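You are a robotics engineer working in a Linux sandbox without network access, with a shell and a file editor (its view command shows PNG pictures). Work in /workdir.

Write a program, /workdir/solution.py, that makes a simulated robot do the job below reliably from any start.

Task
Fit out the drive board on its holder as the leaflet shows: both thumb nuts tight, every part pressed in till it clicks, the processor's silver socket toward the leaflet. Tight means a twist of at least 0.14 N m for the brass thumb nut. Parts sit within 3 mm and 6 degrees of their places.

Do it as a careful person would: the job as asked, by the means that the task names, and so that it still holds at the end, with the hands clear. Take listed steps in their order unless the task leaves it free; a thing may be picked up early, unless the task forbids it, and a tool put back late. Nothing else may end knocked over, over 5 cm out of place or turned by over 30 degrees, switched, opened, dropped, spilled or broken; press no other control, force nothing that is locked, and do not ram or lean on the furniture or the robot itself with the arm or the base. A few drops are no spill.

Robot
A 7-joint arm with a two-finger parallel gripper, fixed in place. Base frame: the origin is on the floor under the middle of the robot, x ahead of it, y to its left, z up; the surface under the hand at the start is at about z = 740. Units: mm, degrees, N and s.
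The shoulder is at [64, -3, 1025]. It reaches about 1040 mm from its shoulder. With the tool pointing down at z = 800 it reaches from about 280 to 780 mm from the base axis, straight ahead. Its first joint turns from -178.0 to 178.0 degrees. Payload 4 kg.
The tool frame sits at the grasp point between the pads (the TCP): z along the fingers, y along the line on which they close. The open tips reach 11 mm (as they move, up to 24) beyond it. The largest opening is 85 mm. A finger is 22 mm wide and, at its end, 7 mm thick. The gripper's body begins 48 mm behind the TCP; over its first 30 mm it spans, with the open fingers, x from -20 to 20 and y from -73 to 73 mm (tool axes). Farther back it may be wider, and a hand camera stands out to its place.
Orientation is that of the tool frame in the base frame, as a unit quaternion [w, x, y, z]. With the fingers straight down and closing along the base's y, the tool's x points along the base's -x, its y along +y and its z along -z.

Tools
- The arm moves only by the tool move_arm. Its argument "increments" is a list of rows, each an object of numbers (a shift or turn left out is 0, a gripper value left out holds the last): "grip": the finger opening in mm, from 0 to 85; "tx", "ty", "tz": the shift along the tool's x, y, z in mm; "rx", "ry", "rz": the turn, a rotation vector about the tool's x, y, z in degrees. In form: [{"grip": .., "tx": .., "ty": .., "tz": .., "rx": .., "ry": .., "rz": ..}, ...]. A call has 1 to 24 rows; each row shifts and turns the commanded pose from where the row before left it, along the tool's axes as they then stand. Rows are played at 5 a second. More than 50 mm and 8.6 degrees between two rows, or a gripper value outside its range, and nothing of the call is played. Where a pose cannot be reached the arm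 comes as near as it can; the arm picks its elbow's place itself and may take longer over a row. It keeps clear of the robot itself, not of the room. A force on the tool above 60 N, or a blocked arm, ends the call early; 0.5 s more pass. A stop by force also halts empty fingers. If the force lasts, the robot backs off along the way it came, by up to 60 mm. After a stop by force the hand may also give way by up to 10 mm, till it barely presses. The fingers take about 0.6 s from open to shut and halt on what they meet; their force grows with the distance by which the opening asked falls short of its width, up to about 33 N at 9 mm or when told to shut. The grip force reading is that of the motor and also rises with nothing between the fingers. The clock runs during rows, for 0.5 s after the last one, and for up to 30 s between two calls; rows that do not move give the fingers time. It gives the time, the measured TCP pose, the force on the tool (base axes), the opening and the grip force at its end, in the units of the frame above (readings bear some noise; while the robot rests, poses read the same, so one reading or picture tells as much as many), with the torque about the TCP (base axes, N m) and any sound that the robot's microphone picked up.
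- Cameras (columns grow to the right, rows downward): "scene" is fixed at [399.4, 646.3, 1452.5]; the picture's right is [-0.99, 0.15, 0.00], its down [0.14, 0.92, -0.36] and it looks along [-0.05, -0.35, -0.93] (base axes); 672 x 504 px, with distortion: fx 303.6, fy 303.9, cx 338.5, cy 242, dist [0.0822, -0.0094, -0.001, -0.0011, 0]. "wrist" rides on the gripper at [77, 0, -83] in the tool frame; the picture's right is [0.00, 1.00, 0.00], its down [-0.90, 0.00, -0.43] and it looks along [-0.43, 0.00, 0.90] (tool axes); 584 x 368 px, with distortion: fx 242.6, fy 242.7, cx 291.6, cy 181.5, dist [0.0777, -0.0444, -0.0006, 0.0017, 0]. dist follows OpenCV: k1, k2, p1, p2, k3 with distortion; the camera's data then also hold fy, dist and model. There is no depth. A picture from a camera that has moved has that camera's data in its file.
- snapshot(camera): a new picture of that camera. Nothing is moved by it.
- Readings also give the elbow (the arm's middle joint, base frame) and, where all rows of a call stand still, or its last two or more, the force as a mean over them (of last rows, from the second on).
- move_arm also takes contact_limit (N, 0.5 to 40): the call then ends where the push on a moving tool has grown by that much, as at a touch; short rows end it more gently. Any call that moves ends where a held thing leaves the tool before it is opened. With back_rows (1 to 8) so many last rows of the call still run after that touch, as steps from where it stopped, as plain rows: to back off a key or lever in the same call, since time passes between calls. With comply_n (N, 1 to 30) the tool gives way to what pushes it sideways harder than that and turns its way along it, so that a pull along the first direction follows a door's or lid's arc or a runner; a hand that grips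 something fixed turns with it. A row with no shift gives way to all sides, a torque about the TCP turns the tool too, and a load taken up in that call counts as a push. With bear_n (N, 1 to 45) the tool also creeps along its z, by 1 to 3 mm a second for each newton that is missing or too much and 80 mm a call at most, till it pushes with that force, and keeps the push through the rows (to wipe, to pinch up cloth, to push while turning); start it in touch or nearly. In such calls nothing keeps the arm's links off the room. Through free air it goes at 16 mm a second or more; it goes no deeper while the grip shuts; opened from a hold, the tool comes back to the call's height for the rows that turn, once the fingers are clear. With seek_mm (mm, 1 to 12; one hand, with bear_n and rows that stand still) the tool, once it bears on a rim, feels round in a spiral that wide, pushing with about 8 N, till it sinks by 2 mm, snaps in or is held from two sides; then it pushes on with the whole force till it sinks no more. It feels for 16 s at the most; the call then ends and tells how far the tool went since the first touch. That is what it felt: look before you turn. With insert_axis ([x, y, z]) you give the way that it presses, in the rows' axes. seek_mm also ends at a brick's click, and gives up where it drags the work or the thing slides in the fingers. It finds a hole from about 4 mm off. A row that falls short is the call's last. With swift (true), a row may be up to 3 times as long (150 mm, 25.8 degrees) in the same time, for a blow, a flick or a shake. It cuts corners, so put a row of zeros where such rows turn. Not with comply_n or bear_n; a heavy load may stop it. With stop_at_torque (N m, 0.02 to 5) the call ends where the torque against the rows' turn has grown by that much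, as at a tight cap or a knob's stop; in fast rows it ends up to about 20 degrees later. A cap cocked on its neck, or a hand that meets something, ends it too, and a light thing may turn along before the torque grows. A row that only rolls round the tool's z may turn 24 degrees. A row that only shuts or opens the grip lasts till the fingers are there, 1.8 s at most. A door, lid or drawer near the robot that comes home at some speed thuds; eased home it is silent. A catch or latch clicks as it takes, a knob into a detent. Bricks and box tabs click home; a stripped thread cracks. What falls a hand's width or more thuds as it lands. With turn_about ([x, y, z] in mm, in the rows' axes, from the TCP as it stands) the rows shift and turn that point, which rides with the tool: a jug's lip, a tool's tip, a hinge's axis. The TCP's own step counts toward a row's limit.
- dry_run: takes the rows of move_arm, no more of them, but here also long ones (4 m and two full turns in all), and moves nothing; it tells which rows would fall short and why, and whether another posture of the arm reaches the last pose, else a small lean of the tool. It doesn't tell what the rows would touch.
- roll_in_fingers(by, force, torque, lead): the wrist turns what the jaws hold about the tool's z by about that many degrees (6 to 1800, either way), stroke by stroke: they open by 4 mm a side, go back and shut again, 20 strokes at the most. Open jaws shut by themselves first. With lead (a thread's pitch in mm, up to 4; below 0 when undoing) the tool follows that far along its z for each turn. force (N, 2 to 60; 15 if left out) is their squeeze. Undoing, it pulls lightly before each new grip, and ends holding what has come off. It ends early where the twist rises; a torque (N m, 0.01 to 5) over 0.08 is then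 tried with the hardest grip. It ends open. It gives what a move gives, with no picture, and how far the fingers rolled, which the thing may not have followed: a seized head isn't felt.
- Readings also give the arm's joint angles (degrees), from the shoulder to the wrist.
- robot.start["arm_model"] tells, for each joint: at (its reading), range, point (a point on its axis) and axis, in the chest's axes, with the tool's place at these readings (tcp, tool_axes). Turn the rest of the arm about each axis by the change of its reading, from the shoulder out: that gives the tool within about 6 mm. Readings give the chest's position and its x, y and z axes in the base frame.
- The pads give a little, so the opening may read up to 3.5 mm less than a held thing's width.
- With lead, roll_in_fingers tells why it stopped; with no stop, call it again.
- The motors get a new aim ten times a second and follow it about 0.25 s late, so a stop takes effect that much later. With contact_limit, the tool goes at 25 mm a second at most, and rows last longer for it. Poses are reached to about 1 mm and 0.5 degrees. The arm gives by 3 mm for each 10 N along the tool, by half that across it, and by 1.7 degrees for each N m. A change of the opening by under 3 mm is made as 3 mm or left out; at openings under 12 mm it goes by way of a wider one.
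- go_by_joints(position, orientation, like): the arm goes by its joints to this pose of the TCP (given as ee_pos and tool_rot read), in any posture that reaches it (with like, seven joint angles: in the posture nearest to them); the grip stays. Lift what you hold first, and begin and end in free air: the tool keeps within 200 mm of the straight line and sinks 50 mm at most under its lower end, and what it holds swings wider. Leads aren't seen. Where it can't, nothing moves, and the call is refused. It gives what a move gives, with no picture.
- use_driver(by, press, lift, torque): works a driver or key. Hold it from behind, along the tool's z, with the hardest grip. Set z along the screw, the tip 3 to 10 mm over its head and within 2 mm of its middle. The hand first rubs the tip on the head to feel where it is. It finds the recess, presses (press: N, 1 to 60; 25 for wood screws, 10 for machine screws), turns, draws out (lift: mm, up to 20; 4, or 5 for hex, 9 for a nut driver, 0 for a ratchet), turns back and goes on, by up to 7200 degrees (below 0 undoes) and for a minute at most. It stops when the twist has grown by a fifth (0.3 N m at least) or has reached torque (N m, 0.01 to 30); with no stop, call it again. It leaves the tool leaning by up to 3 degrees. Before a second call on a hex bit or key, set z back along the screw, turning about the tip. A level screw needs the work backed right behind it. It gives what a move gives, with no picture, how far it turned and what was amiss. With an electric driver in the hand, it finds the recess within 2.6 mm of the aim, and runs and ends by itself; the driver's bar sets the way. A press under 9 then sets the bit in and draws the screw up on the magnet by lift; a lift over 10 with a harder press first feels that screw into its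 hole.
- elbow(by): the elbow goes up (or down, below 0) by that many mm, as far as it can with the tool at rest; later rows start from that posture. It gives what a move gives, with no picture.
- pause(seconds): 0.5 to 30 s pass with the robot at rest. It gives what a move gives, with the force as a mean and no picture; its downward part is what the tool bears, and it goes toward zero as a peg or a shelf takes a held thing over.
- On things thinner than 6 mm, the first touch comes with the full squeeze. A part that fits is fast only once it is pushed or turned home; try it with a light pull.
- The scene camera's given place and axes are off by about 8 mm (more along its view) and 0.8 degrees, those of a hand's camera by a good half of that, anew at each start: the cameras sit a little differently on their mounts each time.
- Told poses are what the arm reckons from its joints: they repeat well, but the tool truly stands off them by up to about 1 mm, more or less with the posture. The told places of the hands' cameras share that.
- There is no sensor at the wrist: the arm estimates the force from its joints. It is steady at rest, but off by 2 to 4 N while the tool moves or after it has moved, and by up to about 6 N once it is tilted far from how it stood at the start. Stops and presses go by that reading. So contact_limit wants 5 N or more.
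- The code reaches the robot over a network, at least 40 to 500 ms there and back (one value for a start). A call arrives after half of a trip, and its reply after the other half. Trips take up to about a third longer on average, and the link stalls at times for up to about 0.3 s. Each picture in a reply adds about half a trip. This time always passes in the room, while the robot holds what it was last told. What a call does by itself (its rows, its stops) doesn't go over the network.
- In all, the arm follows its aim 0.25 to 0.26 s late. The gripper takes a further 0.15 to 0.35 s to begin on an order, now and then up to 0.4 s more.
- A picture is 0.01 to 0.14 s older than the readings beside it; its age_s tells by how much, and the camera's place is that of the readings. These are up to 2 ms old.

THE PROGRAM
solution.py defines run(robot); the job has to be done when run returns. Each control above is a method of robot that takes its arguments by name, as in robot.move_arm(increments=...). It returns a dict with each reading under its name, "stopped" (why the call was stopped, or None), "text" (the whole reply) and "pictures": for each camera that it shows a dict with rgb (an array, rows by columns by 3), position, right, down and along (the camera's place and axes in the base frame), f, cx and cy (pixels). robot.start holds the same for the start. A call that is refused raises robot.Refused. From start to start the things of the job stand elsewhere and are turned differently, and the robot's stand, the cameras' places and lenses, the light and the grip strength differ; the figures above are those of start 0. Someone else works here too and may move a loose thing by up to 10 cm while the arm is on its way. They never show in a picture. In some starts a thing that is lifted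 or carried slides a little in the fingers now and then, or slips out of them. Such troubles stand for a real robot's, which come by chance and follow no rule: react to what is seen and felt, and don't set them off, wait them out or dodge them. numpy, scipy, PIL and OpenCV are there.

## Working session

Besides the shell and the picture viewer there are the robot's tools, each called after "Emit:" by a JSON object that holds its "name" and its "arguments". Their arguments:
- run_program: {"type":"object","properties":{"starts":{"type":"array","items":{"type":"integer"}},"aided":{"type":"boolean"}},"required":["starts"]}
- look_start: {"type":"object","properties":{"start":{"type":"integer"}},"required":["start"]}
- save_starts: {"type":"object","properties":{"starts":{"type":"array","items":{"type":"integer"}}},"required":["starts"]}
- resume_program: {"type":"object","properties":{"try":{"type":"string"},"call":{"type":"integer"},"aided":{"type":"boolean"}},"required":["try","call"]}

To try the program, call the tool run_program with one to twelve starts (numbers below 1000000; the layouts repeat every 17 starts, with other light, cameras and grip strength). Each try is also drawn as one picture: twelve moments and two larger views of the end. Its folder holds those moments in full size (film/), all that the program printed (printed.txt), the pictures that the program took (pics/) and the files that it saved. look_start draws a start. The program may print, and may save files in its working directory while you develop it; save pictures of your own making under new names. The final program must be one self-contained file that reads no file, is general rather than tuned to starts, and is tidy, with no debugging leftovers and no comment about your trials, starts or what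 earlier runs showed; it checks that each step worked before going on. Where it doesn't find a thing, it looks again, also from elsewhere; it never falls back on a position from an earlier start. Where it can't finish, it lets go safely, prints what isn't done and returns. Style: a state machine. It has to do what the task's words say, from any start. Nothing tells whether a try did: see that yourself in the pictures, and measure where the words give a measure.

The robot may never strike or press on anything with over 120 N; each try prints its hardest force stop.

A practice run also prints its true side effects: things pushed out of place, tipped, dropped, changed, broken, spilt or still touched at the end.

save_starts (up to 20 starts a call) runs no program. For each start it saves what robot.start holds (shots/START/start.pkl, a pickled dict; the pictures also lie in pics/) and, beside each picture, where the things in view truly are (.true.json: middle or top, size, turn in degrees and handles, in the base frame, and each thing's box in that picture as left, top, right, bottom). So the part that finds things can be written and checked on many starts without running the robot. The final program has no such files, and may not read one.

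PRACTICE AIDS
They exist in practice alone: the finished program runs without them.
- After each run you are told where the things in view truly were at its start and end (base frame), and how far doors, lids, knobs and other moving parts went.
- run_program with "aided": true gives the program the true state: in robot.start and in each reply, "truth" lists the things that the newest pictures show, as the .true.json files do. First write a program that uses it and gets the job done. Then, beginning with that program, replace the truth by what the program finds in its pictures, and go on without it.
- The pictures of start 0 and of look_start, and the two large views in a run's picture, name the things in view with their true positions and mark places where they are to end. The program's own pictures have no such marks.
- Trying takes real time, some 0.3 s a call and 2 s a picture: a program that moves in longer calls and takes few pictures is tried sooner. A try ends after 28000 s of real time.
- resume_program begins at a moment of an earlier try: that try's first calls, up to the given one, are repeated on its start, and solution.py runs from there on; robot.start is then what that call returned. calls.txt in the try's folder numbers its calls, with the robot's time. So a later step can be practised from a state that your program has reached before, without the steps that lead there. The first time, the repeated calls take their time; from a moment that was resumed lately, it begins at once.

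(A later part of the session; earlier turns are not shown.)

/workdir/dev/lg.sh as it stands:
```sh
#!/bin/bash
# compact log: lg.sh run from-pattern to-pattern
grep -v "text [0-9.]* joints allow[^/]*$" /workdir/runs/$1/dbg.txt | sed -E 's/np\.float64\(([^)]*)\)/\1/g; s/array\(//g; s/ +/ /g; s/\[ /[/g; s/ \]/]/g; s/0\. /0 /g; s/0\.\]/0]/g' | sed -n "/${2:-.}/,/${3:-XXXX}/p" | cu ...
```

```bash
cd /workdir/dev; cat src/10_geometry.py src/40_arm.py src/50_parts.py src/52_board.py src/53_kinds.py
```

```text
import contextlib
import functools
import itertools
from collections import namedtuple

import cv2
import numpy as np
from scipy.spatial.transform import Rotation

# ---------------------------------------------------------------------------
# Geometry. Poses are 4 x 4 matrices; lengths are in mm and angles in degrees.
# ---------------------------------------------------------------------------

X, Y, Z = np.eye(3)


def shift(*xyz):
    pose = np.eye(4)
    pose[:3, 3] = np.hstack(xyz)
    return pose


def turn(axis, degrees=1.0):
    pose = np.eye(4)
    pose[:3, :3] = cv2.Rodrigues(np.radians(degrees) * np.asarray(axis, float))[0]
    return pose


def inverse(pose):
    back = np.eye(4)
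    back[:3, :3] = pose[:3, :3].T
    back[:3, 3] = -pose[:3, :3].T @ pose[:3, 3]
    return back


def carry(pose, points):
    return np.asarray(points, float) @ pose[:3, :3].T + pose[:3, 3]


def placed(pose, position):
    """The orientation of pose at another position."""
    moved = pose.copy()
    moved[:3, 3] = position
    return moved


def raised(pose, height):
    return shift(0, 0, height) @ pose


def rotation_vector(pose):
    return Rotation.from_matrix(pose[:3, :3]).as_rotvec(degrees=True)


def nudge(six):
    """The pose for a shift and a rotation vector."""
    return shift(six[:3]) @ turn(six[3:])


def difference(a, b):
    """Shift and rotation vector that lead from pose a to pose b, in a's axes."""
    step = inverse(a) @ b
    return np.r_[step[:3, 3], rotation_vector(step)]


def wrap(degrees):
    return (degrees + 180.0) % 360.0 - 180.0


def bearing(vector):
    return np.degrees(np.arctan2(vector[1], vector[0]))


def apart(a, b):
    """The level distance between two points."""
    return norm(a[:2] - b[:2])


def angle_between(a, b):
    return np.degrees(np.arccos(np.clip(a @ b, -1, 1)))


def lattice(x, y, z, step):
    """Points that fill the box between these limits."""
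    axes = [np.linspace(low, high, int(np.ceil((high - low) / step)) + 1) for low, high in (x, y, z)]
    return np.stack(np.meshgrid(*axes), -1).reshape(-1, 3)


def toward(degrees):
    return turn(Z, degrees)[:3, 0]


def norm(vector):
    return float(np.linalg.norm(vector))


def unit(vector):
    return np.asarray(vector, float) / norm(vector)


# ---------------------------------------------------------------------------
# The arm
# ---------------------------------------------------------------------------

class Kinematics:
    """The arm with its elbow up and its third joint at zero."""

    def __init__(self, start):
        model = start["arm_model"]
        points = np.array(model["point"], float)
        self.shoulder = np.array([*points[0, :2], points[1, 2]]) + start["chest position"]
        self.upper, self.fore = norm(points[3] - points[1]), norm(points[5] - points[3])
        self.hand = norm(model["tcp"] - points[5])
        self.reach = self.upper + self.fore - 6

    def wrist(self, pose):
        return pose[:3, 3] - self.hand * pose[:3, 2] - self.shoulder

    def joints(self, pose):
        """Swing, lean, third joint, elbow, twist, bend and roll for a tool pose."""
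        wrist = self.wrist(pose)
        span = min(norm(wrist), self.reach)
        elbow = np.arccos(max(-1, (span ** 2 - self.upper ** 2 - self.fore ** 2) / (2 * self.upper * self.fore)))
        lean = np.arctan2(np.hypot(*wrist[:2]), wrist[2]) - np.arctan2(self.fore * np.sin(elbow),
                                                                       self.upper + self.fore * np.cos(elbow))
        swing, lean, elbow = bearing(wrist), np.degrees(lean), np.degrees(elbow)
        rest = (turn(Z, swing) @ turn(Y, lean + elbow)).T @ pose @ turn(Z, 180)
        twist, bend = -bearing(rest[:2, 2]), angle_between(rest[:3, 2], Z)
        return np.array([swing, lean, 0.0, elbow, twist, bend, -bearing([-rest[2, 0], rest[2, 1]])])

    def leeway(self, pose):
        """How far a pose stays from the nearest limit of comfortable reach, in degrees or mm; below 0 beyond it."""
        span = norm(self.wrist(pose))
        twist, bend, roll = self.joints(pose)[4:]
        return min(span - 255, self.reach - span, bend - 12, 112 - bend, 135 - abs(twist), 160 - abs(roll))

    def drawn_in(self, pose, distance=0.0):
        """The pose moved toward the robot by a distance, and farther if it is out of reach."""
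        wrist = self.wrist(pose)
        excess = norm(wrist[:2]) - np.sqrt(self.reach ** 2 - wrist[2] ** 2)
        return shift(-max(distance, excess) * unit(wrist[:2]), 0) @ pose

    def pose(self, joints):
        swing, lean, _, elbow, twist, bend, roll = joints
        return (shift(self.shoulder) @ turn(Z, swing) @ turn(Y, lean) @ shift(0, 0, self.upper) @ turn(Y, elbow)
                @ shift(0, 0, self.fore) @ turn(Z, -twist) @ turn(Y, bend) @ turn(Z, 180 - roll) @ shift(0, 0, self.hand))

    def sweep(self, start, end):
        """Tool poses along the even change of the joints from one pose to another."""
        start, end = self.joints(start), self.joints(end)
        return [self.pose(joints) for joints in np.linspace(start, end, int(np.abs(end - start).max() / 6) + 2)]


def downward(position, heading, lean=0.0):
    """Fingers down with the camera toward heading; a positive lean tips the fingertips away from the camera's side."""
    return shift(position) @ turn(Z, heading) @ turn(X, 180) @ turn(Y, -lean)


def lean_of(tool):
    return np.degrees(np.arctan2(-tool[2, 0], -tool[2, 2]))


def tip_reach(opening):
    """How far the fingertips reach beyond the TCP."""
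    return np.sqrt(57.5 ** 2 - (opening / 2 - 5.5) ** 2) - 34


PAD = 11.0
# A finger's sections: from and to how far behind the tip, thickness and half width.
FINGER = ((0, 8, 7, PAD), (8, 20, 12, PAD), (20, 37, 17, PAD), (37, 60, 32, 20))


@functools.cache
def hand_points(width, opening):
    """Points of the hand, in the tool's frame, with fingers that are about to close from an opening to a width."""
    tip = tip_reach(width)
    finger = np.vstack([lattice((-half, half), (opening / 2, opening / 2 + thick), (tip - far, tip - near), half / 2)
                        for near, far, thick, half in FINGER])
    wrist = [45 * toward(angle) - Z * back for angle in range(0, 360, 20) for back in range(70, 380, 18)]
    return np.vstack([finger, finger * (1, -1, 1), lattice((-20, 20), (-73, 73), (-78, -48), 14), wrist,
                      lattice((45, 88), (-26, 26), (-110, -78), 14)])


JOINT_STIFFNESS = 750e3
# A level wiggle of unit size, as shifts and turns.
SWAYS = [np.sin(2 * np.pi * row / np.array([9, 6.5, 1, 1, 1, 4.6])) * (1, 0.8, 0, 0, 0, 0.5) for row in range(1, 19)]


class Interrupted(Exception):
    """A move ended early, or a check on it failed."""


class Arm:
    """The robot's controls, with the commanded pose (aim), the last readings and a count of the clicks heard."""

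    def __init__(self, robot):
        self.robot = robot
        self.kinematics = Kinematics(robot.start)
        self.offset, self.samples, self.clicks = np.zeros(3), 0, 0
        self.take(robot.start)
        self.aim = self.pose

    def take(self, reply):
        w, *xyz = reply["tool_rot"]
        self.pose = shift(reply["ee_pos"] + self.offset)
        self.pose[:3, :3] = Rotation.from_quat([*xyz, w]).as_matrix()
        self.opening, self.force, self.elbow = reply["gripper_width"], np.array(reply["force"]), np.array(reply["elbow"])
        self.last_joint = reply["joint angles"][6]
        self.clicks += any(sound in str(reply.get("heard")) for sound in ("snap", "click"))
        return reply

    def seen_at(self, pose):
        """Takes the camera's steadier word for the present pose, and keeps the readings in step with it."""
        self.samples = min(self.samples + 1, 8)
        change = (pose[:3, 3] - self.pose[:3, 3]) / self.samples
        self.offset, self.aim, self.pose = self.offset + change, shift(change) @ self.aim, pose

    def check(self, reply):
        if self.take(reply)["stopped"] or "out of reach" in reply.get("text", ""):
            self.aim = self.pose
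            raise Interrupted(reply["stopped"] or "a pose is out of reach")

    def play(self, rows, **options):
        for first in range(0, len(rows), 24):
            self.check(self.robot.move_arm(increments=rows[first:first + 24], **options))

    def follow(self, poses, step=45.0, opening=None, **options):
        """Moves through the poses along straight lines. A pose that is given twice is a short halt."""
        rows = []
        for pose in poses:
            gap = difference(self.aim, pose)
            count = int(max(norm(gap[:3]) / step, norm(gap[3:]) / 8.0)) + 1
            start = self.aim
            for share in np.arange(1, count + 1) / count:
                here = start @ nudge(gap * share)
                rows.append(dict(zip(("tx", "ty", "tz", "rx", "ry", "rz"), difference(self.aim, here).round(4).tolist())))
                self.aim = here
        if opening is not None:
            rows[0]["grip"] = float(opening)
        self.play(rows, **options)

    def arrived(self):
        """Whether the tool is where it was sent. Keeps the aim in step with the readings."""
        error = difference(self.aim, self.pose)
        near = norm(error[:3]) < 3 and norm(error[3:]) < 2
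        self.aim = self.aim @ nudge(error * (0.25 if near else 1))
        return near

    def move(self, pose, **options):
        self.follow([pose], **options)

    def rise(self, height, **options):
        self.move(raised(self.aim, height), **options)

    def grip(self, opening):
        self.play([{"grip": float(opening)}])

    def settle(self, pose, tolerance=0.3, twist=0.4, tries=4, **options):
        """Moves to a pose and works the joints' sticking out of the error."""
        self.move(pose, **options)
        for _ in range(tries):
            error = difference(self.pose, pose)
            if norm((pose[:3, 3] - self.pose[:3, 3]) * (1, 1, 0.4)) < tolerance and norm(error[3:]) < twist:
                break
            self.move(self.aim @ nudge(0.7 * error))

    def lower(self, pose, force):
        """Moves to a pose, or as far as the first touch of that force."""
        with contextlib.suppress(Interrupted):
            self.move(pose, contact_limit=force)

    def bear(self, pose, force, wiggle=0.0, pivot=None):
        """Pushes straight down with about that force on what holds the tool in this pose, with a wiggle about a pivot.

        The shoulder and the elbow give upward and outward under the push, so the aim lies downward and inward."""
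        levers = [pose[:3, 3] - joint for joint in (self.kinematics.shoulder, self.elbow)]
        give = sum(np.r_[-0.75 * lever[2] * lever[:2], lever[:2] @ lever[:2]] for lever in levers) / JOINT_STIFFNESS
        aim = shift(-force * give) @ pose
        self.follow([aim] + [moved_about(aim, pivot, wiggle * sway) for sway in SWAYS if wiggle] + [aim], step=3.5)

    def by_joints(self, pose):
        *xyz, w = Rotation.from_matrix(pose[:3, :3]).as_quat().tolist()
        self.check(self.robot.go_by_joints(position=(pose[:3, 3] - self.offset).tolist(), orientation=[w, *xyz],
                                           like=self.kinematics.joints(pose).tolist()))
        self.aim = pose

    def spin_to(self, pose):
        """Turns about the tool's z to the heading of a pose, the way round that the last joint allows."""
        rough = self.last_joint - self.kinematics.joints(pose)[6]
        angle = rough + wrap(difference(self.aim, pose)[5] - rough)
        self.follow([self.aim @ turn(Z, angle * share) for share in (1 / 3, 2 / 3, 1)])

    def roll(self, pose, degrees, squeeze, torque, pitch):
        """Turns what stands between the fingers in this pose; returns whether that torque was reached."""
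        self.spin_to(pose)
        self.settle(pose, 0.4)
        reply = self.take(self.robot.roll_in_fingers(by=degrees, force=squeeze, torque=torque, lead=pitch))
        self.aim = self.pose
        self.spin_to(pose)
        if self.opening < 10:
            raise Interrupted(reply["stopped"])
        return "rose to the torque" in str(reply["stopped"])


# ---------------------------------------------------------------------------
# The kit. A part's frame has its origin where it sits on its socket and the board's axes when seated.
# ---------------------------------------------------------------------------

def pin_rows(material, x, count, length, half=0.5):
    return [box(material, (side * x - half, side * x + half), (y - 1.1 * half, y + 1.1 * half), (-length, 0))
            for side in (-1, 1) for y in (np.arange(count) - (count - 1) / 2) * 2.54]


def headers(x, length):
    return [solid for side in (-x, x) for solid in (box("black", (side - 1.25, side + 1.25), length, (0, 2.5)),
                                                    box("solder", (side - 0.85, side + 0.85), length - 1, (4, 4.4)))]


def driver_shape(colour):
    fins = [box(colour, 10, (y - 0.7, y + 0.7), (6.22, 15.9)) for y in np.arange(-2, 3) * 3.15]
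    return Shape([box(colour, 15.2, 20.3, (2.5, 4)), box(colour, 10, 14, (4, 6.2))]
                 + [box(colour + " groove", 10, 14, (6.2, 6.22))] + fins + headers(6.35, 20.3) + pin_rows("pin", 6.35, 8, 6.4))


def wedges(diameter, z):
    rim = np.roll(disc("gleam", diameter, z, sides=20, phase=9)[1], 1, axis=0)
    return [("gleam", np.vstack([np.zeros(2), np.roll(rim, -i, axis=0)[:3]]), z) for i in range(0, 20, 2)]


NUT = Shape([disc("brass", 21, (5.4, 14), sides=20, phase=9), disc("brass", 12, (0, 5.4), sides=20, phase=9),
             disc("black", 5.8, (14.02, 14.04)), disc("black", 5.8, (-0.02, 0))] + wedges(21, (14, 14.02)))
BUZZER = Shape([disc("black", 17, (0, 12), sides=20, phase=9), disc("gold", 3, (12, 12.02), sides=8)]
               + pin_rows("steel", 3.8, 4, 6))
THIN_PINNED_BUZZER = Shape(BUZZER.solids[:2] + pin_rows("steel", 3.8, 4, 6, 0.25))
KNOB = Shape([disc("grey", 18.7, (0, 15.7), sides=20, phase=9), disc("black", 14.6, (15.7, 16), sides=20),
              disc("black", 7, (-0.02, 0))])
RELAY = Shape([box("orange", 15.3, 18.8, (0, 15.3))] + pin_rows("steel", 5.1, 5, 6.6))
FUSE = Shape([box("yellow", 4.7, 18.8, (0, 12.2))] + [box("steel", 0.7, (side * 2, side * 7.4), (-6.9, 0)) for side in (-1, 1)])
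TERMINAL = Shape([box("green", 20.7, 11.9, (0, 13.7)), box("green", 17.7, 7.5, (-7.9, 0))]
                 + [box("black", (x - 1.8, x + 1.8), (-6.0, -5.95), (3.5, 8.2)) for x in (-7, 0, 7)]
                 + [disc("steel", 4, (13.7, 14.1), (x, 0), 8) for x in (-7, 0, 7)])
PROCESSOR = Shape([box("blue", 17.8, 42.7, (2.5, 4)), box("steel", 11, (-13.3, 5), (4, 7.2)),
                   box("steel", 7.7, (13.9, 22.8), (4, 7.4)), box("steel", 3.5, (-19.3, -16.1), (4, 5))]
                  + headers(7.62, 38) + [box("pin", (side * 7.3, side * 7.9), 36, (-6.6, 0)) for side in (-1, 1)])


def socket(width, length, height, slots, slot_width, slot_length):
    return [box("black", width, length, (0, height))] + [
        box("rubber", (x - slot_width / 2, x + slot_width / 2), slot_length, (height, height + 0.02)) for x in slots]


def frame(width, length, height, wall):
    return ([box("green", width, (side * length / 2, side * (length / 2 - wall)), (0, height)) for side in (-1, 1)]
            + [box("green", (side * width / 2, side * (width / 2 - wall)), length - 2 * wall, (0, height)) for side in (-1, 1)])


DRIVER_SOCKET = socket(19.1, 24.3, 8.5, (-6.35, 6.35), 3.1, 20)
TERMINAL_SOCKET = frame(23.05, 13.05, 9, 2)
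SOCKETS = {
    (-66, 2): socket(21.5, 41.4, 8.3, (-7.62, 7.62), 3.4, 38.3),
    (-44, 38): DRIVER_SOCKET,
    (-4, 38): DRIVER_SOCKET,
    (36, 38): DRIVER_SOCKET,
    (-30, 0): socket(13.9, 13.8, 7.9, (-3.8, 3.8), 3.2, 10.2),
    (42, -1): socket(16.5, 16.5, 8.05, (-5, 5), 3.3, 12.9),
    (72, -1): socket(9.45, 20.9, 9, (0,), 3.9, 16.9),
    (-32, -44): TERMINAL_SOCKET,
    (4, -44): TERMINAL_SOCKET,
    (42, -42): [box("steel", 11.7, 11.7, (0, 6.1)), box("white", 5.4, 4.1, (6.1, 16.3))],
}
BOARD_SIZE, BOARD_THICKNESS = np.array([170.0, 120.0]), 1.6
HEAT_SINK = box("steel", (-1, 15), 30, (0, 26))
BOARD = Shape([box("board", *BOARD_SIZE, (-BOARD_THICKNESS, 0)), HEAT_SINK]
              + [solid for at, solids in SOCKETS.items() for solid in shifted(solids, *at, 0)])

HOLDER_SIZE, HOLDER_THICKNESS, POST_TOP = np.array([191.7, 135.7]), 5.0, 18.0
POSTS = {(-76, 51): 0, (0, 22): 0, (0, -22): 0, (76, 51): 13, (-76, -51): 13, (76, -51): 6}


def post(at, stud):
    return [disc("brass", 10.3, (HOLDER_THICKNESS, POST_TOP), at, 6, 30)] + (
        [disc("steel", 4.8, (POST_TOP, POST_TOP + stud), at, 8)] if stud else [])


FUSE_REST = shifted([box("stone", 30, 36, (0, 8.5)), box("rubber", 3, 16, (8.5, 8.52))], 75.2, 120.2, 0)
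HOLDER = Shape([box("black", *HOLDER_SIZE, (0, HOLDER_THICKNESS))] + FUSE_REST
               + [solid for at, stud in POSTS.items() for solid in post(at, stud)])


# The tool's pose in a part's frame, the width between the pads, and how much it counts against a plan.
Grasp = namedtuple("Grasp", "tool width cost")
ACROSS_X, ACROSS_Y = (90, 270), (0, 180)


def from_above(headings, width, tips, leans=(0, -7, 7, -14, 14), at=(0, 0), cost=0.0):
    """Grasps of an upright part with the fingertips reaching down to a height."""
    return [Grasp(downward((*at, tips + PAD * abs(toward(lean)[1])), heading, lean) @ shift(0, 0, -tip_reach(width)),
                  width, cost + abs(lean) / 2) for heading in headings for lean in leans]


def by_the_ends(lean):
    """A slanting pinch of the fuse as it lies flat, which leaves its blades free."""
    tips = np.array([9.3, 0, -2]) + PAD * np.array([-toward(lean)[0], 0, toward(lean)[1]])
    return Grasp(turn(Y, -90) @ downward(tips, 0, lean) @ shift(0, 0, -tip_reach(18.8)), 18.8, abs(lean - 42))


class Kind:
    """A sort of part.

    colour: the material that gives it away; turns: how often it repeats in a full turn; is_round: whether its body is;
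    rests: the turns that lay it on each side it can rest on; grasps: the ways to hold it for fitting;
    ready: its axis that points up when one of these can be taken; entry: how far over its seat it starts to go in."""

    def __init__(self, name, shape, colour, turns, rests, grasps, ready=Z, entry=None, is_round=False):
        self.name, self.shape, self.colour, self.turns, self.grasps, self.ready = name, shape, colour, turns, grasps, ready
        self.entry, self.is_round = entry or -shape.low[2], is_round
        self.twins = [turn(Z, angle) for angle in range(0, 360, 360 // turns)]
        self.rests = [self.resting(turn(rest)) for rest in rests]

    def resting(self, pose):
        """That orientation, resting on the plane z = 0 with the part's middle over the origin."""
        pose = placed(pose, np.zeros(3)) @ shift(-self.shape.middle)
        return raised(pose, -carry(pose, self.shape.corners)[:, 2].min())

    def slant(self, pose):
        """How far the part has to be tipped before it can be taken for fitting."""
        return min(angle_between((pose @ twin)[2, :3], self.ready) for twin in self.twins)


def driver(colour):
    return Kind(colour + " driver", driver_shape(colour), colour, 2, (103 * Y, 0 * Y, 105 * X, 180 * Y),
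                from_above(ACROSS_X, 10, 6))


BOARDS = Kind("board", BOARD, "board", 1, (0 * Y,),
              from_above(ACROSS_X, 16, 10, range(-45, 46, 5), (7, 0)) + from_above(ACROSS_Y, 30, 10, range(-45, 46, 5), (7, 0), 2),
              entry=13)
NUTS = Kind("thumb nut", NUT, "brass", 24, (0 * Y, 50 * Y, 90 * Y, 180 * Y), from_above([0], 21, 4, [0]), entry=11.4,
            is_round=True)
PROCESSORS = Kind("processor", PROCESSOR, "blue", 1, (0 * Y, 82 * Y, -82 * Y, 180 * Y),
                  from_above(ACROSS_X, 17.8, 0.7, (0, -7, 7)))
RED_DRIVER, PURPLE_DRIVER, WHITE_DRIVER = driver("red"), driver("purple"), driver("white")
BUZZERS = Kind("buzzer", BUZZER, "black", 2, (0 * Y, 90 * Y, 180 * Y), from_above(range(0, 360, 15), 17, 2, (0, -7, 7)),
               is_round=True)
RELAYS = Kind("relay", RELAY, "orange", 2, (90 * Y, 0 * Y, 90 * X, 180 * Y),
              from_above(ACROSS_X, 15.3, 3) + from_above(ACROSS_Y, 18.8, 3))
FUSES = Kind("fuse", FUSE, "yellow", 2, (90 * Y, 90 * X, 180 * Y), [by_the_ends(lean) for lean in (37, 42)], ready=X)
TERMINALS = Kind("terminal block", TERMINAL, "green", 1, (-90 * X, 0 * X, 90 * X, 90 * Y, -90 * Y, 180 * Y),
                 from_above(ACROSS_Y, 11.9, 3) + from_above(ACROSS_X, 20.7, 3, cost=4))
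KNOBS = Kind("knob", KNOB, "black", 24, (0 * Y, 90 * Y, 180 * Y), from_above([0], 18.7, 4, [0]), entry=8.9, is_round=True)

Step = namedtuple("Step", "name kind seat")


def on_socket(name, kind, at):
    return Step(name, kind, shift(*at, SOCKETS[at][0][2][1]))


# The leaflet's steps, with each seat in the board's frame. The board's y points at the leaflet.
STEPS = (
    Step("board", BOARDS, np.eye(4)),
    Step("first thumb nut", NUTS, shift(-76, -51, 0)),
    Step("second thumb nut", NUTS, shift(76, 51, 0)),
    on_socket("processor", PROCESSORS, (-66, 2)),
    on_socket("red driver", RED_DRIVER, (-44, 38)),
    on_socket("purple driver", PURPLE_DRIVER, (-4, 38)),
    on_socket("white driver", WHITE_DRIVER, (36, 38)),
    on_socket("buzzer", BUZZERS, (-30, 0)),
    on_socket("relay", RELAYS, (42, -1)),
    on_socket("fuse", FUSES, (72, -1)),
    on_socket("first terminal block", TERMINALS, (-32, -44)),
    on_socket("second terminal block", TERMINALS, (4, -44)),
    Step("knob", KNOBS, shift(42, -42, 7.4)),
)
```

```bash
cd /workdir/dev; cat src/55_view.py src/60_ground.py src/65_locate.py src/66_recognise.py
```

```text
# ---------------------------------------------------------------------------
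# The wrist camera
# ---------------------------------------------------------------------------

TOLD_MOUNT = shift(76.8, 0, -83.3) @ turn(Y, -25.5) @ turn(Z, 90)


class Optics:
    """What is known of the wrist camera: its lens, its place on the hand and its blur."""

    def __init__(self, picture):
        self.lens, self.mount, self.blur = Lens(picture), TOLD_MOUNT, 0.7


class View:
    """A wrist picture, scaled so that the table is white, and the pose of the hand that took it."""

    def __init__(self, picture, optics):
        camera = shift(picture["position"])
        axes = np.array([picture["right"], picture["down"], picture["along"]], float).T
        camera[:3, :3] = Rotation.from_matrix(axes).as_matrix()
        self.hand, self.optics, self.lens = camera @ inverse(TOLD_MOUNT), optics, optics.lens
        image = picture["rgb"].astype(np.float32)
        samples = image[:FREE_ROWS:3, ::3].reshape(-1, 3)
        light = samples.mean(1)
        plain = (light > 0.6 * np.percentile(light, 95)) & (np.ptp(samples, axis=1) < 0.3 * light)
        self.image = image / np.median(samples[plain] if plain.any() else samples, axis=0)
        self.ratio, self.busy = self.against_table()

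    @property
    def camera(self):
        return self.hand @ self.optics.mount

    def sight(self, bodies=()):
        return Sight(self.image, self.lens, inverse(self.camera), self.optics.blur, bodies)

    def pixels(self, points):
        return self.lens.project(carry(inverse(self.camera), points))

    def shows(self, point, margin=0):
        column, row = self.pixels(point)
        return margin < column < self.lens.width - margin and margin < row < FREE_ROWS - margin

    def point(self, pixel, height):
        """Where the ray through a pixel meets the level plane at that height."""
        ray, origin = self.camera[:3, :3] @ self.lens.rays(pixel)[0], self.camera[:3, 3]
        return origin + ray * (height - origin[2]) / ray[2]

    def silhouette(self, bodies):
        """The pixels that these bodies cover."""
        mask = np.zeros(self.image.shape[:2], np.uint8)
        for shape, pose in bodies:
            for corners in np.split(carry(inverse(self.camera) @ pose, shape.corners), shape.first[1:]):
                ends = np.linspace(corners, np.roll(corners, 1, axis=0), 6).reshape(-1, 3)
                if (ends[:, 2] > 20).any():
                    outline = self.lens.project(ends[ends[:, 2] > 20]).clip(-3e3, 3e3)
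                    cv2.fillConvexPoly(mask, cv2.convexHull(np.round(outline).astype(np.int32)), 1)
        return mask > 0

    def against_table(self):
        """The picture over the bare table's local colour, and the pixels that show something else."""
        image = cv2.GaussianBlur(self.image, (0, 0), 0.7)
        small = cv2.resize(image, None, fx=0.25, fy=0.25, interpolation=cv2.INTER_AREA)
        bare = (colourfulness(small) < 0.08) & (abs(small.mean(2) - 0.95) < 0.25)
        table = cv2.resize(fill_in(small, bare, 4), image.shape[1::-1], interpolation=cv2.INTER_LINEAR)
        ratio = image / np.maximum(table, 0.3)
        light = ratio.mean(2)
        edges = cv2.morphologyEx(light, cv2.MORPH_GRADIENT, np.ones((3, 3))) > 0.16
        edged = cv2.erode(cv2.dilate(edges.astype(np.uint8), np.ones((5, 5))), np.ones((7, 7))) > 0
        return ratio, edged | (colourfulness(ratio) > 0.16) | (light < 0.62) | (light > 1.17)


def colourfulness(image):
    return np.ptp(image, axis=-1) / (image.mean(-1) + 0.15)


# ---------------------------------------------------------------------------
# The table, on a millimetre grid
# ---------------------------------------------------------------------------

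TABLE, PART_HEIGHT, BULK_HEIGHT = 740.0, 23, 150
# The leaflet's stand slopes up from this far behind the holder's middle.
LEAFLET_DISTANCE = 228


class Ground:
    """A mosaic of the table, where it is not bare, and how high things stand on it."""

    CORNER, SIZE, LEVEL = np.array([100.0, -500.0]), (1000, 1400), TABLE + 7

    def __init__(self):
        self.colours = np.ones(self.SIZE + (3,), np.float32)
        self.clutter = np.ones(self.SIZE, bool)
        self.sharpness = np.zeros(self.SIZE, np.float32)

    def cells(self, points):
        return np.clip(np.round(points[..., :2] - self.CORNER), 0, np.subtract(self.SIZE, 1)).astype(int)

    def spot(self, row, column):
        return np.array([*(self.CORNER + (row, column)), TABLE])

    def footprint(self, shape, pose):
        """The cells under each solid of a body, as outlines for OpenCV, with the solid's top."""
        for corners in np.split(carry(pose, shape.corners), shape.first[1:]):
            yield cv2.convexHull(self.cells(corners)[:, ::-1].astype(np.int32)), corners[:, 2].max()

    def wipe(self, shape, pose, margin):
        """Takes a known body out of the clutter."""
        mask = np.zeros(self.SIZE, np.uint8)
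        for outline, _ in self.footprint(shape, pose):
            cv2.fillConvexPoly(mask, outline, 1)
        self.clutter &= ~grown(mask > 0, margin)

    def add(self, view, bodies=()):
        """Enters a picture, apart from what the known bodies cover in it."""
        usable = ~grown(view.silhouette(bodies), 2)
        usable[FREE_ROWS:] = False
        rows, columns = [np.arange(2, size, 5) + corner for size, corner in zip(self.SIZE, self.CORNER)]
        grid = np.dstack(np.broadcast_arrays(rows[:, None], columns, self.LEVEL))
        distance = np.linalg.norm(grid - view.camera[:3, 3], axis=2)
        coarse = np.dstack([view.pixels(grid), (view.camera[2, 3] - self.LEVEL) / distance, distance])
        fine = cv2.resize(coarse.astype(np.float32), self.SIZE[::-1], interpolation=cv2.INTER_LINEAR)
        pixels, steepness, sharpness = np.ascontiguousarray(fine[..., :2]), fine[..., 2], fine[..., 2] ** 3 / fine[..., 3]
        seen, busy = [cv2.remap(mask.astype(np.float32), pixels, None, cv2.INTER_LINEAR) > share
                      for mask, share in ((usable, 0.9), (view.busy, 0.5))]
        seen &= steepness > 0.62
        overhead = steepness > 0.87
        self.clutter[seen] = (busy & (self.clutter | overhead))[seen]
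        better = seen & (overhead | (sharpness > self.sharpness))
        self.colours[better] = cv2.remap(view.ratio, pixels, None, cv2.INTER_LINEAR)[better]
        self.sharpness[better] = sharpness[better]

    def bulky(self):
        """The clutter that is too large to be loose parts."""
        solid = cv2.morphologyEx(self.clutter.astype(np.uint8), cv2.MORPH_CLOSE, np.ones((3, 3)))
        solid = cv2.morphologyEx(solid, cv2.MORPH_OPEN, np.ones((5, 5)))
        _, labels, stats, _ = cv2.connectedComponentsWithStats(solid)
        return (stats[:, 4] > 1700)[labels] & (solid > 0)

    def candidates(self, colour, holder, centre, reach):
        """Spots before the leaflet where something small lies; those with that material's colour near the centre first."""
        weight = (0.1 + likeness(self.colours, colour)) * (self.clutter & (self.sharpness > 0))
        score = cv2.GaussianBlur(weight, (0, 0), 6) - 1.5 * cv2.blur(weight, (61, 61))
        along, behind = self.coordinates(holder)
        zone = (np.hypot(along, behind) < 520) & ((behind < LEAFLET_DISTANCE) | (along < -260))
        peaks = np.argwhere((score > 0.02) & (score >= cv2.dilate(score, np.ones((29, 29)))) & zone)
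        bulky = grown(self.bulky(), 12)

        def promise(cell):
            return score[cell] * (0.1 if bulky[cell] else 1) / (1 + (apart(self.spot(*cell), centre) / reach) ** 6)

        return [self.spot(*cell) for cell in sorted(map(tuple, peaks), key=promise, reverse=True)]

    def middle(self, spot, colour, radius):
        """The middle of the thing that lies at or near a spot, or None where the table is bare."""
        low = np.maximum(self.cells(spot) - 40, 0)
        near = np.s_[low[0]:low[0] + 81, low[1]:low[1] + 81]
        clutter = cv2.morphologyEx(self.clutter[near].astype(np.uint8), cv2.MORPH_CLOSE, np.ones((3, 3)))
        _, labels, stats, _ = cv2.connectedComponentsWithStats(cv2.morphologyEx(clutter, cv2.MORPH_OPEN, np.ones((3, 3))))
        cells, centre = np.argwhere((labels > 0) & (stats[:, 4] > 50)[labels]), self.cells(spot) - low
        distances = np.linalg.norm(cells - centre, axis=1)
        if not (distances < 20).any():
            return None
        centre = cells[distances.argmin()]
        cells = np.argwhere(labels == labels[tuple(centre)])
        weights = 1 + 0.5 * likeness(self.colours[near], colour)[tuple(cells.T)]
        for _ in range(10):
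            centre = np.average(cells, 0, weights * (np.linalg.norm(cells - centre, axis=1) < radius) + 1e-9)
        return self.spot(*(low + centre))

    def hints(self, spot, colour):
        """Whether some of a material's colour shows at a spot."""
        row, column = np.maximum(self.cells(spot) - 10, 0)
        return likeness(self.colours[row:row + 21, column:column + 21], colour).mean() > 0.04

    def heights(self, bodies, holder, slack=0):
        """How high things may stand over each cell. With slack, unknown things are taken to be that much slimmer."""
        solid = cv2.morphologyEx(self.clutter.astype(np.uint8), cv2.MORPH_OPEN, np.ones((3, 3)))
        heights = TABLE + np.where(self.bulky(), BULK_HEIGHT, PART_HEIGHT * solid).astype(np.float32)
        heights = cv2.erode(heights, np.ones((2 * slack + 1,) * 2))
        tops = [entry for shape, pose in bodies for entry in self.footprint(shape, pose)]
        known = np.zeros_like(heights)
        for outline, top in sorted(tops, key=lambda entry: entry[1]):
            cv2.fillConvexPoly(known, outline, top)
        if holder is not None:
            along, behind = self.coordinates(holder)
            slope = np.clip(2.1 * (behind - LEAFLET_DISTANCE) + 15, 0, 290)
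            known = np.maximum(known, TABLE + slope * ((behind > LEAFLET_DISTANCE) & (along > -260)))
        return np.maximum(heights, known).astype(np.float32)

    def coordinates(self, frame):
        """Each cell's x and y in a level frame."""
        rows, columns = np.ogrid[:self.SIZE[0], :self.SIZE[1]]
        x, y = np.float32(rows + self.CORNER[0] - frame[0, 3]), np.float32(columns + self.CORNER[1] - frame[1, 3])
        return [x * np.float32(frame[0, axis]) + y * np.float32(frame[1, axis]) for axis in (0, 1)]

    def plates(self, mask, size):
        """Poses of the rectangles of about that size in a mask of the grid, the best match first."""
        def rounded(mask, operation, width):
            return cv2.morphologyEx(mask, operation, cv2.getStructuringElement(cv2.MORPH_ELLIPSE, (width, width)))
        mask = rounded(rounded(mask[::2, ::2].astype(np.uint8), cv2.MORPH_CLOSE, 3), cv2.MORPH_OPEN, 3)
        solid = np.zeros_like(mask)
        cv2.drawContours(solid, cv2.findContours(mask, cv2.RETR_EXTERNAL, cv2.CHAIN_APPROX_SIMPLE)[0], -1, 1, -1)
        found = []
        for contour in cv2.findContours(rounded(solid, cv2.MORPH_OPEN, 29), cv2.RETR_EXTERNAL, cv2.CHAIN_APPROX_NONE)[0]:
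            corners = 2 * cv2.boxPoints(cv2.minAreaRect(contour))[:, ::-1]
            long, short = sorted([corners[1] - corners[0], corners[2] - corners[1]], key=norm, reverse=True)
            mismatch = np.abs(np.array([norm(long), norm(short)]) / size - 1).max()
            if mismatch < 0.2:
                found.append((mismatch, shift(self.spot(*corners.mean(0))) @ turn(Z, bearing(long))))
        return [pose for _, pose in sorted(found, key=lambda entry: entry[0])]

    def holders(self):
        return self.plates((self.colours.mean(2) < 0.6) & (colourfulness(self.colours) < 0.15), HOLDER_SIZE)

    def boards(self):
        return self.plates(greenness(self.colours) > 0.05, BOARD_SIZE)


def likeness(image, material):
    """From 0 to 1, how well each pixel goes with a material's hue. Glare and shade change little of that."""
    light = image.mean(2)
    if material in ("black", "white"):
        return np.clip((0.75 - light) / 0.2, 0, 1) * np.clip((0.35 - colourfulness(image)) / 0.2, 0, 1)
    hue = np.float32(MATERIALS[material][0])
    tint, wanted = image - light[..., None], hue - hue.mean()
    strength = np.linalg.norm(tint, axis=2) + 1e-6
    agreement = tint @ wanted / (strength * norm(wanted))
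    return np.exp((agreement - 1) / 0.03) * np.clip(strength / (0.5 * norm(wanted)), 0, 1) ** 2


def greenness(image):
    return image[..., 1] - (image[..., 0] + image[..., 2]) / 2


# ---------------------------------------------------------------------------
# Measuring the holder, the camera and the board
# ---------------------------------------------------------------------------

def holder_marks(view, pose, search, with_posts=True):
    sight = view.sight()
    marks = [outline_marks(view.image.mean(2), view.lens, sight.eye @ pose, HOLDER_SIZE, (0, HOLDER_THICKNESS), search)]
    for at, stud in POSTS.items():
        anchor = np.array([*at, POST_TOP])
        if with_posts and view.shows(carry(pose, anchor), 10):
            marks.append(landmark(sight._replace(eye=sight.eye @ pose), Shape(post(at, stud)), np.eye(4), anchor))
    marks = joined(marks)
    return chosen(marks, clear_of_hand(marks.pixels) & (carry(sight.eye @ pose, marks.points)[:, 2] > 50))


def calibrate(views, holder):
    """Fits the camera's mount to views of the holder from all round.

    Returns the holder's pose and the median error in pixels."""
    optics = views[0].optics
    scatter = np.r_[5, 5, 6, 0.6, 0.6, 0.6, 20, 20, 0.7, 5, np.tile([0.25, 0.25, 0.25, 0.05, 0.05, 0.05], len(views))]

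    def apply(unknowns):
        """Sets the mount; returns the holder's pose, and that pose as each view sees it."""
        values = unknowns * scatter
        optics.mount = shift(values[:3]) @ TOLD_MOUNT @ turn(values[3:6])
        pose = shift(values[6:9]) @ holder @ turn(Z, values[9])
        return pose, [view.hand @ inverse(view.hand @ nudge(own)) @ pose for view, own in zip(views, values[10:].reshape(-1, 6))]

    def errors(unknowns):
        return np.hstack([mark_errors(found, view.lens, inverse(view.camera) @ pose)
                          for view, pose, found in zip(views, apply(unknowns)[1], marks)])

    unknowns = np.zeros(len(scatter))
    for search in (16, 8, 3, 2.5):
        marks = [holder_marks(view, pose, search, search < 5) for view, pose in zip(views, apply(unknowns)[1])]
        unknowns = robust_fit(errors, unknowns, search / 2)
    error = float(np.median(np.abs(errors(unknowns))))
    return apply(unknowns)[0], error


def robust_fit(errors, unknowns, tolerance, steps=3):
    """Least squares that discounts errors beyond the tolerance. The unknowns are expected within about 1 of zero."""
    for _ in range(steps):
        now = errors(unknowns)
        slopes = np.array([errors(unknowns + 0.01 * axis) - now for axis in np.eye(len(unknowns))]).T / 0.01
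        step = np.zeros(len(unknowns))
        for _ in range(6):
            weighted = slopes.T / (1 + ((now + slopes @ step) / tolerance) ** 2)
            step = -np.linalg.solve(weighted @ slopes + np.eye(len(step)), weighted @ now + unknowns)
        unknowns = unknowns + step
    return unknowns


def locate_board(view, guess, scatter, extras=None, searches=(3, 2.5)):
    """The board's pose, and the share of the marks that agree with it. extras: solids that stand on the sockets."""
    sight, feature = view.sight(), -3 * greenness(view.image)
    scatter = np.asarray(scatter, float)
    unknowns = np.zeros(6)
    for search in searches:
        eye = sight.eye @ guess @ nudge(unknowns * scatter)
        marks = [outline_marks(feature, view.lens, eye, BOARD_SIZE, (-BOARD_THICKNESS, 0), search, False)]
        for at, solids in SOCKETS.items():
            anchor = np.array([*at, 6.0])
            if search == searches[-1] and view.shows(carry(view.camera @ eye, anchor), 8):
                shape = Shape(shifted(solids, *at, 0) + (extras or {}).get(at, []))
                marks.append(landmark(sight._replace(eye=eye), shape, np.eye(4), anchor))
        marks = joined(marks)
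        marks = chosen(marks, clear_of_hand(marks.pixels) & (carry(eye, marks.points)[:, 2] > 40))

        def errors(unknowns):
            return mark_errors(marks, view.lens, sight.eye @ guess @ nudge(unknowns * scatter))

        unknowns = robust_fit(errors, unknowns, search / 2.5)
    return guess @ nudge(unknowns * scatter), float((np.abs(errors(unknowns)) < 1.5).sum() / (len(marks.points) + 5))


@functools.cache
def board_pattern():
    """Points of the board's bare face, points just outside its outline, and points on its black sockets."""
    plane = lattice((-89, 89), (-64, 64), (0, 0), 4)
    outside = (abs(plane[:, :2]) - BOARD_SIZE / 2).max(1)
    covered = np.any([((plane[:, :2] > outline.min(0) - 4) & (plane[:, :2] < outline.max(0) + 4)).all(1)
                      for _, outline, _ in BOARD.solids[1:]], axis=0)
    tops = [lattice(*zip(outline.min(0) + 3, outline.max(0) - 3), (top, top), 4)
            for material, outline, (_, top) in BOARD.solids if material == "black"]
    return plane[(outside < -2) & ~covered][::2], plane[outside > 3], np.vstack(tops)


def board_match(view, poses):
    """For each pose, from 0 to 1, how well the green in the picture suits the board."""
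    green = np.clip(cv2.GaussianBlur(greenness(view.image) / (view.image.mean(2) + 0.15), (0, 0), 0.7) / 0.2, 0, 1)

    def share(points, pose):
        pixels = view.pixels(carry(pose, points)).astype(np.float32)
        pixels = pixels[clear_of_hand(pixels) & (pixels[:, 0] > 0) & (pixels[:, 0] < view.lens.width - 1)]
        return cv2.remap(green, pixels[None], None, cv2.INTER_LINEAR).mean() if len(pixels) > len(points) / 5 else 0.5

    return np.array([share(bare, pose) - share(rim, pose) - share(tops, pose) for bare, rim, tops in [board_pattern()] for pose in poses])


def shows_board(view, pose):
    return board_match(view, [pose])[0] > 0.62


def search_board(view, guess):
    """The board's pose near a rough guess, either way round; None if the picture doesn't show it there."""
    poses = [guess @ shift(x, y, 0) @ turn(Z, yaw + flip)
             for x, y, yaw in lattice((-24, 24), (-24, 24), (-8, 8), 4) for flip in (0, 180)]
    pose, _ = locate_board(view, poses[board_match(view, poses).argmax()], (4, 4, 2, 1, 1, 3), searches=(7, 3, 2.5))
    return pose if shows_board(view, pose) else None


# ---------------------------------------------------------------------------
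# Recognising a part on the table
# ---------------------------------------------------------------------------

FLAT = np.eye(6)[[0, 1, 5]]
Match = namedtuple("Match", "flaw kind pose")


def on_end(pose):
    return abs(pose[2, 2]) > 0.99


def freedom_on_table(kind, pose):
    return FLAT[:2] if kind.is_round and on_end(pose) else FLAT


def surroundings(sight, shape, spot, radius, fine):
    cube = np.array(list(itertools.product((-radius, radius), (-radius, radius), (0, 20))))
    return Patch(sight, shape, shift(spot), 3, fine, cube)


def polish(views, bodies, kind, pose):
    """Fits a part that rests on the table to the views."""
    patches = [Patch(view.sight(bodies), kind.shape, pose, 11) for view in views]
    patches = [patch for patch in patches if patch.usable]
    return refine(patches, pose, freedom_on_table(kind, pose), (4, 3, 2.5, 2, 1.5, 1.5))[0] if patches else pose


def judge(views, bodies, spot, entries):
    """Matches for (kind, pose) entries, the best first.

    The flaw is the share of the thing's colours left unexplained, plus the share of its detail outside the outline."""
    flaws, away = np.zeros(len(entries)), shift(spot + 2000 * X)
    for view in views:
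        patches = [surroundings(view.sight(bodies), kind.shape, spot, 27, 3) for kind, _ in entries]
        first = patches[0]
        if not first.usable:
            return []
        first.compare(away, 0)
        covered = first.window.cut(view.silhouette([(kind.shape, pose) for kind, pose in entries]))
        busy = first.window.cut(view.busy) & first.open
        background = fill_in(first.image, first.open & ~grown(busy, 1.5), 2.5)
        _, labels = cv2.connectedComponents((covered | busy).astype(np.uint8))
        region = grown(np.isin(labels, labels[covered]), 2.5)
        grey = first.image.mean(2)
        detail = np.clip(abs(cv2.GaussianBlur(grey, (0, 0), 0.7) - cv2.GaussianBlur(grey, (0, 0), 1.8)) - 0.012, 0, 0.03)
        detail *= region & ~grown(~first.open, 2)

        def misfit(patch, pose):
            patch.background = background
            patch.compare(pose)
            return np.log1p(patch.errors[region.ravel()]).sum()

        bare = misfit(first, away) + 1
        for index, (patch, (_, pose)) in enumerate(zip(patches, entries)):
            flaws[index] += misfit(patch, pose) / bare + detail[~grown(patch.cover > 0.3, 3)].sum() / (detail.sum() + 0.1)
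    return sorted((Match(flaw / len(views), *entry) for flaw, entry in zip(flaws, entries)), key=lambda match: match.flaw)


def likely_poses(view, bodies, kind, spot, rests, count):
    """The poses of a part of that kind, lying near the spot on one of these sides, that suit the picture best."""
    sight = view.sight(bodies)
    soft = sight._replace(image=cv2.GaussianBlur(sight.image, (0, 0), 1.4), blur=np.hypot(sight.blur, 1.4))
    patch = surroundings(soft, kind.shape, spot, norm(kind.shape.high - kind.shape.low) / 2 + 3, 2)
    if not patch.usable:
        return []
    patch.background = fill_in(patch.window.cut(sight.image), ~grown(patch.window.cut(view.busy), 2), 4)
    found = []
    for rest in rests:
        span = 360 if not on_end(rest) else 1 if kind.is_round else 360 // kind.turns
        trials = []
        for yaw in range(0, span, 30):
            pose = shift(spot) @ turn(Z, yaw) @ rest
            pose, _ = refine([patch], pose, freedom_on_table(kind, pose), (None,) * 4)
            trials.append((patch.compare(pose), pose))
        distinct = []
        for _, pose in sorted(trials, key=lambda trial: trial[0]):
            if len(distinct) < count and all(norm(difference(pose, other)[3:]) > 25 for other in distinct):
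                distinct.append(pose)
        found += [(kind, polish([view], bodies, kind, pose)) for pose in distinct]
    return found


def recognise(view, bodies, spot, kind, rivals, expected=None, handled=False):
    """The best match for what lies at a spot: a part of that kind on any side, or a rival on its usual side.

    A part that has not been handled yet is unlikely to lie on another side."""
    entries = (likely_poses(view, bodies, kind, spot, kind.rests[:2], 3) + likely_poses(view, bodies, kind, spot, kind.rests[2:], 1)
               + [entry for rival in rivals for entry in likely_poses(view, bodies, rival, spot, rival.rests[:1], 1)])
    if expected is not None:
        entries.append((kind, polish([view], bodies, kind, expected)))
    matches = judge([view], bodies, spot, entries) if entries else []
    return min(matches, key=lambda match: match.flaw * (1 if lies_as_usual(match) else 1.15 if handled else 1.6), default=None)


def lies_as_usual(match):
    return match.kind.slant(match.pose) < 5 or match.pose[2, :3] @ match.kind.rests[0][2, :3] > 0.99


def fingers_at(opening):
    tip = tip_reach(opening)
    return Shape([box("finger", 2 * PAD, (side * opening / 2, side * (opening / 2 + 6.5)), (tip - 37.5, tip)) for side in (-1, 1)])


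def held_pose(view, shape, hold, opening):
    """Fits a held part's pose in the tool's frame, for a slide and a tilt between the pads."""
    sight = Sight(1.7 * view.image, view.lens, inverse(view.optics.mount), view.optics.blur, [(fingers_at(opening), np.eye(4))])
    return refine([Patch(sight, shape, hold, 16)], hold, np.eye(6)[[0, 1, 4]], (8, 6, 5, 4, 3, 2, 1.5, 1.5), (2, 30, 0.5))[0]


def turn_of_pins(view, hold, opening):
    """The turn of a held buzzer about its axis, from the dark lines of its pins, and how well these match (up to 1)."""
    optics, yaws = view.optics, np.arange(0, 180, 2)
    eye = inverse(optics.mount)
    pose = eye @ held_pose(view, BUZZER, hold, opening)
    window = Window(optics.lens, optics.lens.project(carry(pose, BUZZER.corners)), 6, optics.blur)

    def cover(bodies, materials):
        names = [name for shape, _ in bodies for name in shape.materials]
        return window.coverage(bodies, *drawing_order(bodies))[..., 1:] @ np.isin(names, materials).astype(np.float32)

    pins = [cover([(THIN_PINNED_BUZZER, pose @ turn(Z, yaw))], ["steel"]) for yaw in yaws]
    solid = cover([(BUZZER, pose), (fingers_at(opening), eye)], ["black", "gold", "finger"])
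    free = (~grown(solid > 0.5, 1.5)).astype(np.float32)
    zone = grown(np.max(pins, axis=0) > 0.05, 1) & (free > 0)

    def lines(image):
        level = cv2.GaussianBlur(image * free, (0, 1), 2.5) / (cv2.GaussianBlur(free, (0, 1), 2.5) + 1e-6)
        return unit((image - level)[zone])

    dark = -window.cut(view.image).mean(2)
    templates = np.array([lines(drawn) for drawn in pins])
    matches = np.max([templates @ lines(cv2.warpAffine(dark, np.float32([[1, 0, across], [0, 1, along]]), dark.shape[::-1],
                                                       flags=cv2.INTER_CUBIC, borderMode=cv2.BORDER_REPLICATE))
                      - 0.05 * across ** 2 for across in np.linspace(-1, 1, 9) for along in (-1, -0.5, 0, 0.5, 1)], axis=0)
    return yaws[matches.argmax()], matches.max()
```

```bash
cd /workdir/dev; W=170 ./lg.sh 042_start65 | head -40
```

```text
[7 v0] survey board
[41 v9] measure_holder board
 holder [569.86 196.45 739.85] [1.72 7.94 -6.5]
[108] plan board: FIT c5 w16 lean -1>-0 from [570.01 391.34] to [569.86 196.45]
 v21 refit ([-0.1 , -0.01, 1.27, -0.38, 0.52, -0.09]), 'err [-0.13 1.19 -0.49] yaw 0.0 tilt 0') flaw 0
Interrupted: the fingers stand on something
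[120 v22] recover board
[171] plan board: FIT c5 w16 lean -0>-0 from [522.65 426.33] to [569.86 196.45]
 v36 refit ([-0 , 0.09, 0.74, -0.06, -0.08, 0.07]), 'err [-0.36 1.34 -0.62] yaw 0.0 tilt 0') flaw 0
 gripped 15.5 22 [0 -0.12 0.1 -0.04 0 -0]
 text 188.3 stopped in row 13: the held thing left the tool; the commanded pose is now the measured one
Interrupted: stopped in row 13: the held thing left the tool; the commanded pose is now the measured one
[188 v37] recover board
Giving up: the board is not to be seen
Fitted: board
 v68 want thumb nut at [649.04 483.75]: ('thumb nut', 0.07, 'up', [0., 0., 1.])) 0 1.2s
Traceback (most recent call last):
 File "solution.py", line 2144, in run
 try: _run(robot)
 ~~~~^^^^^^^
 File "solution.py", line 2040, in run
 Job(robot).run()
 ~~~~~~~~~~~~~~^^
 File "solution.py", line 2153, in _run_on
 state = state()
 File "solution.py", line 2056, in new
 r = old(self, *a, **k)
 File "solution.py", line 1760, in plan
 self.move = self.choose_move()
 ~~~~~~~~~~~~~~~~^^
 File "solution.py", line 1771, in choose_move
 move = Planner(self.room, kind, self.seat, self.holder).next_move(self.part, self.turn_known)
 ^^^^^^^^^
 File "solution.py", line 1586, in seat
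 return self.board @ self.step.seat
 ~~~~~~~~~~~^~~~~~~~~~~~~~~~
ValueError: matmul: Input operand 0 does not have enough dimensions (has 0, gufunc core with signature (n?,k),(k,m?)->(n?,m?) requires 1)
```

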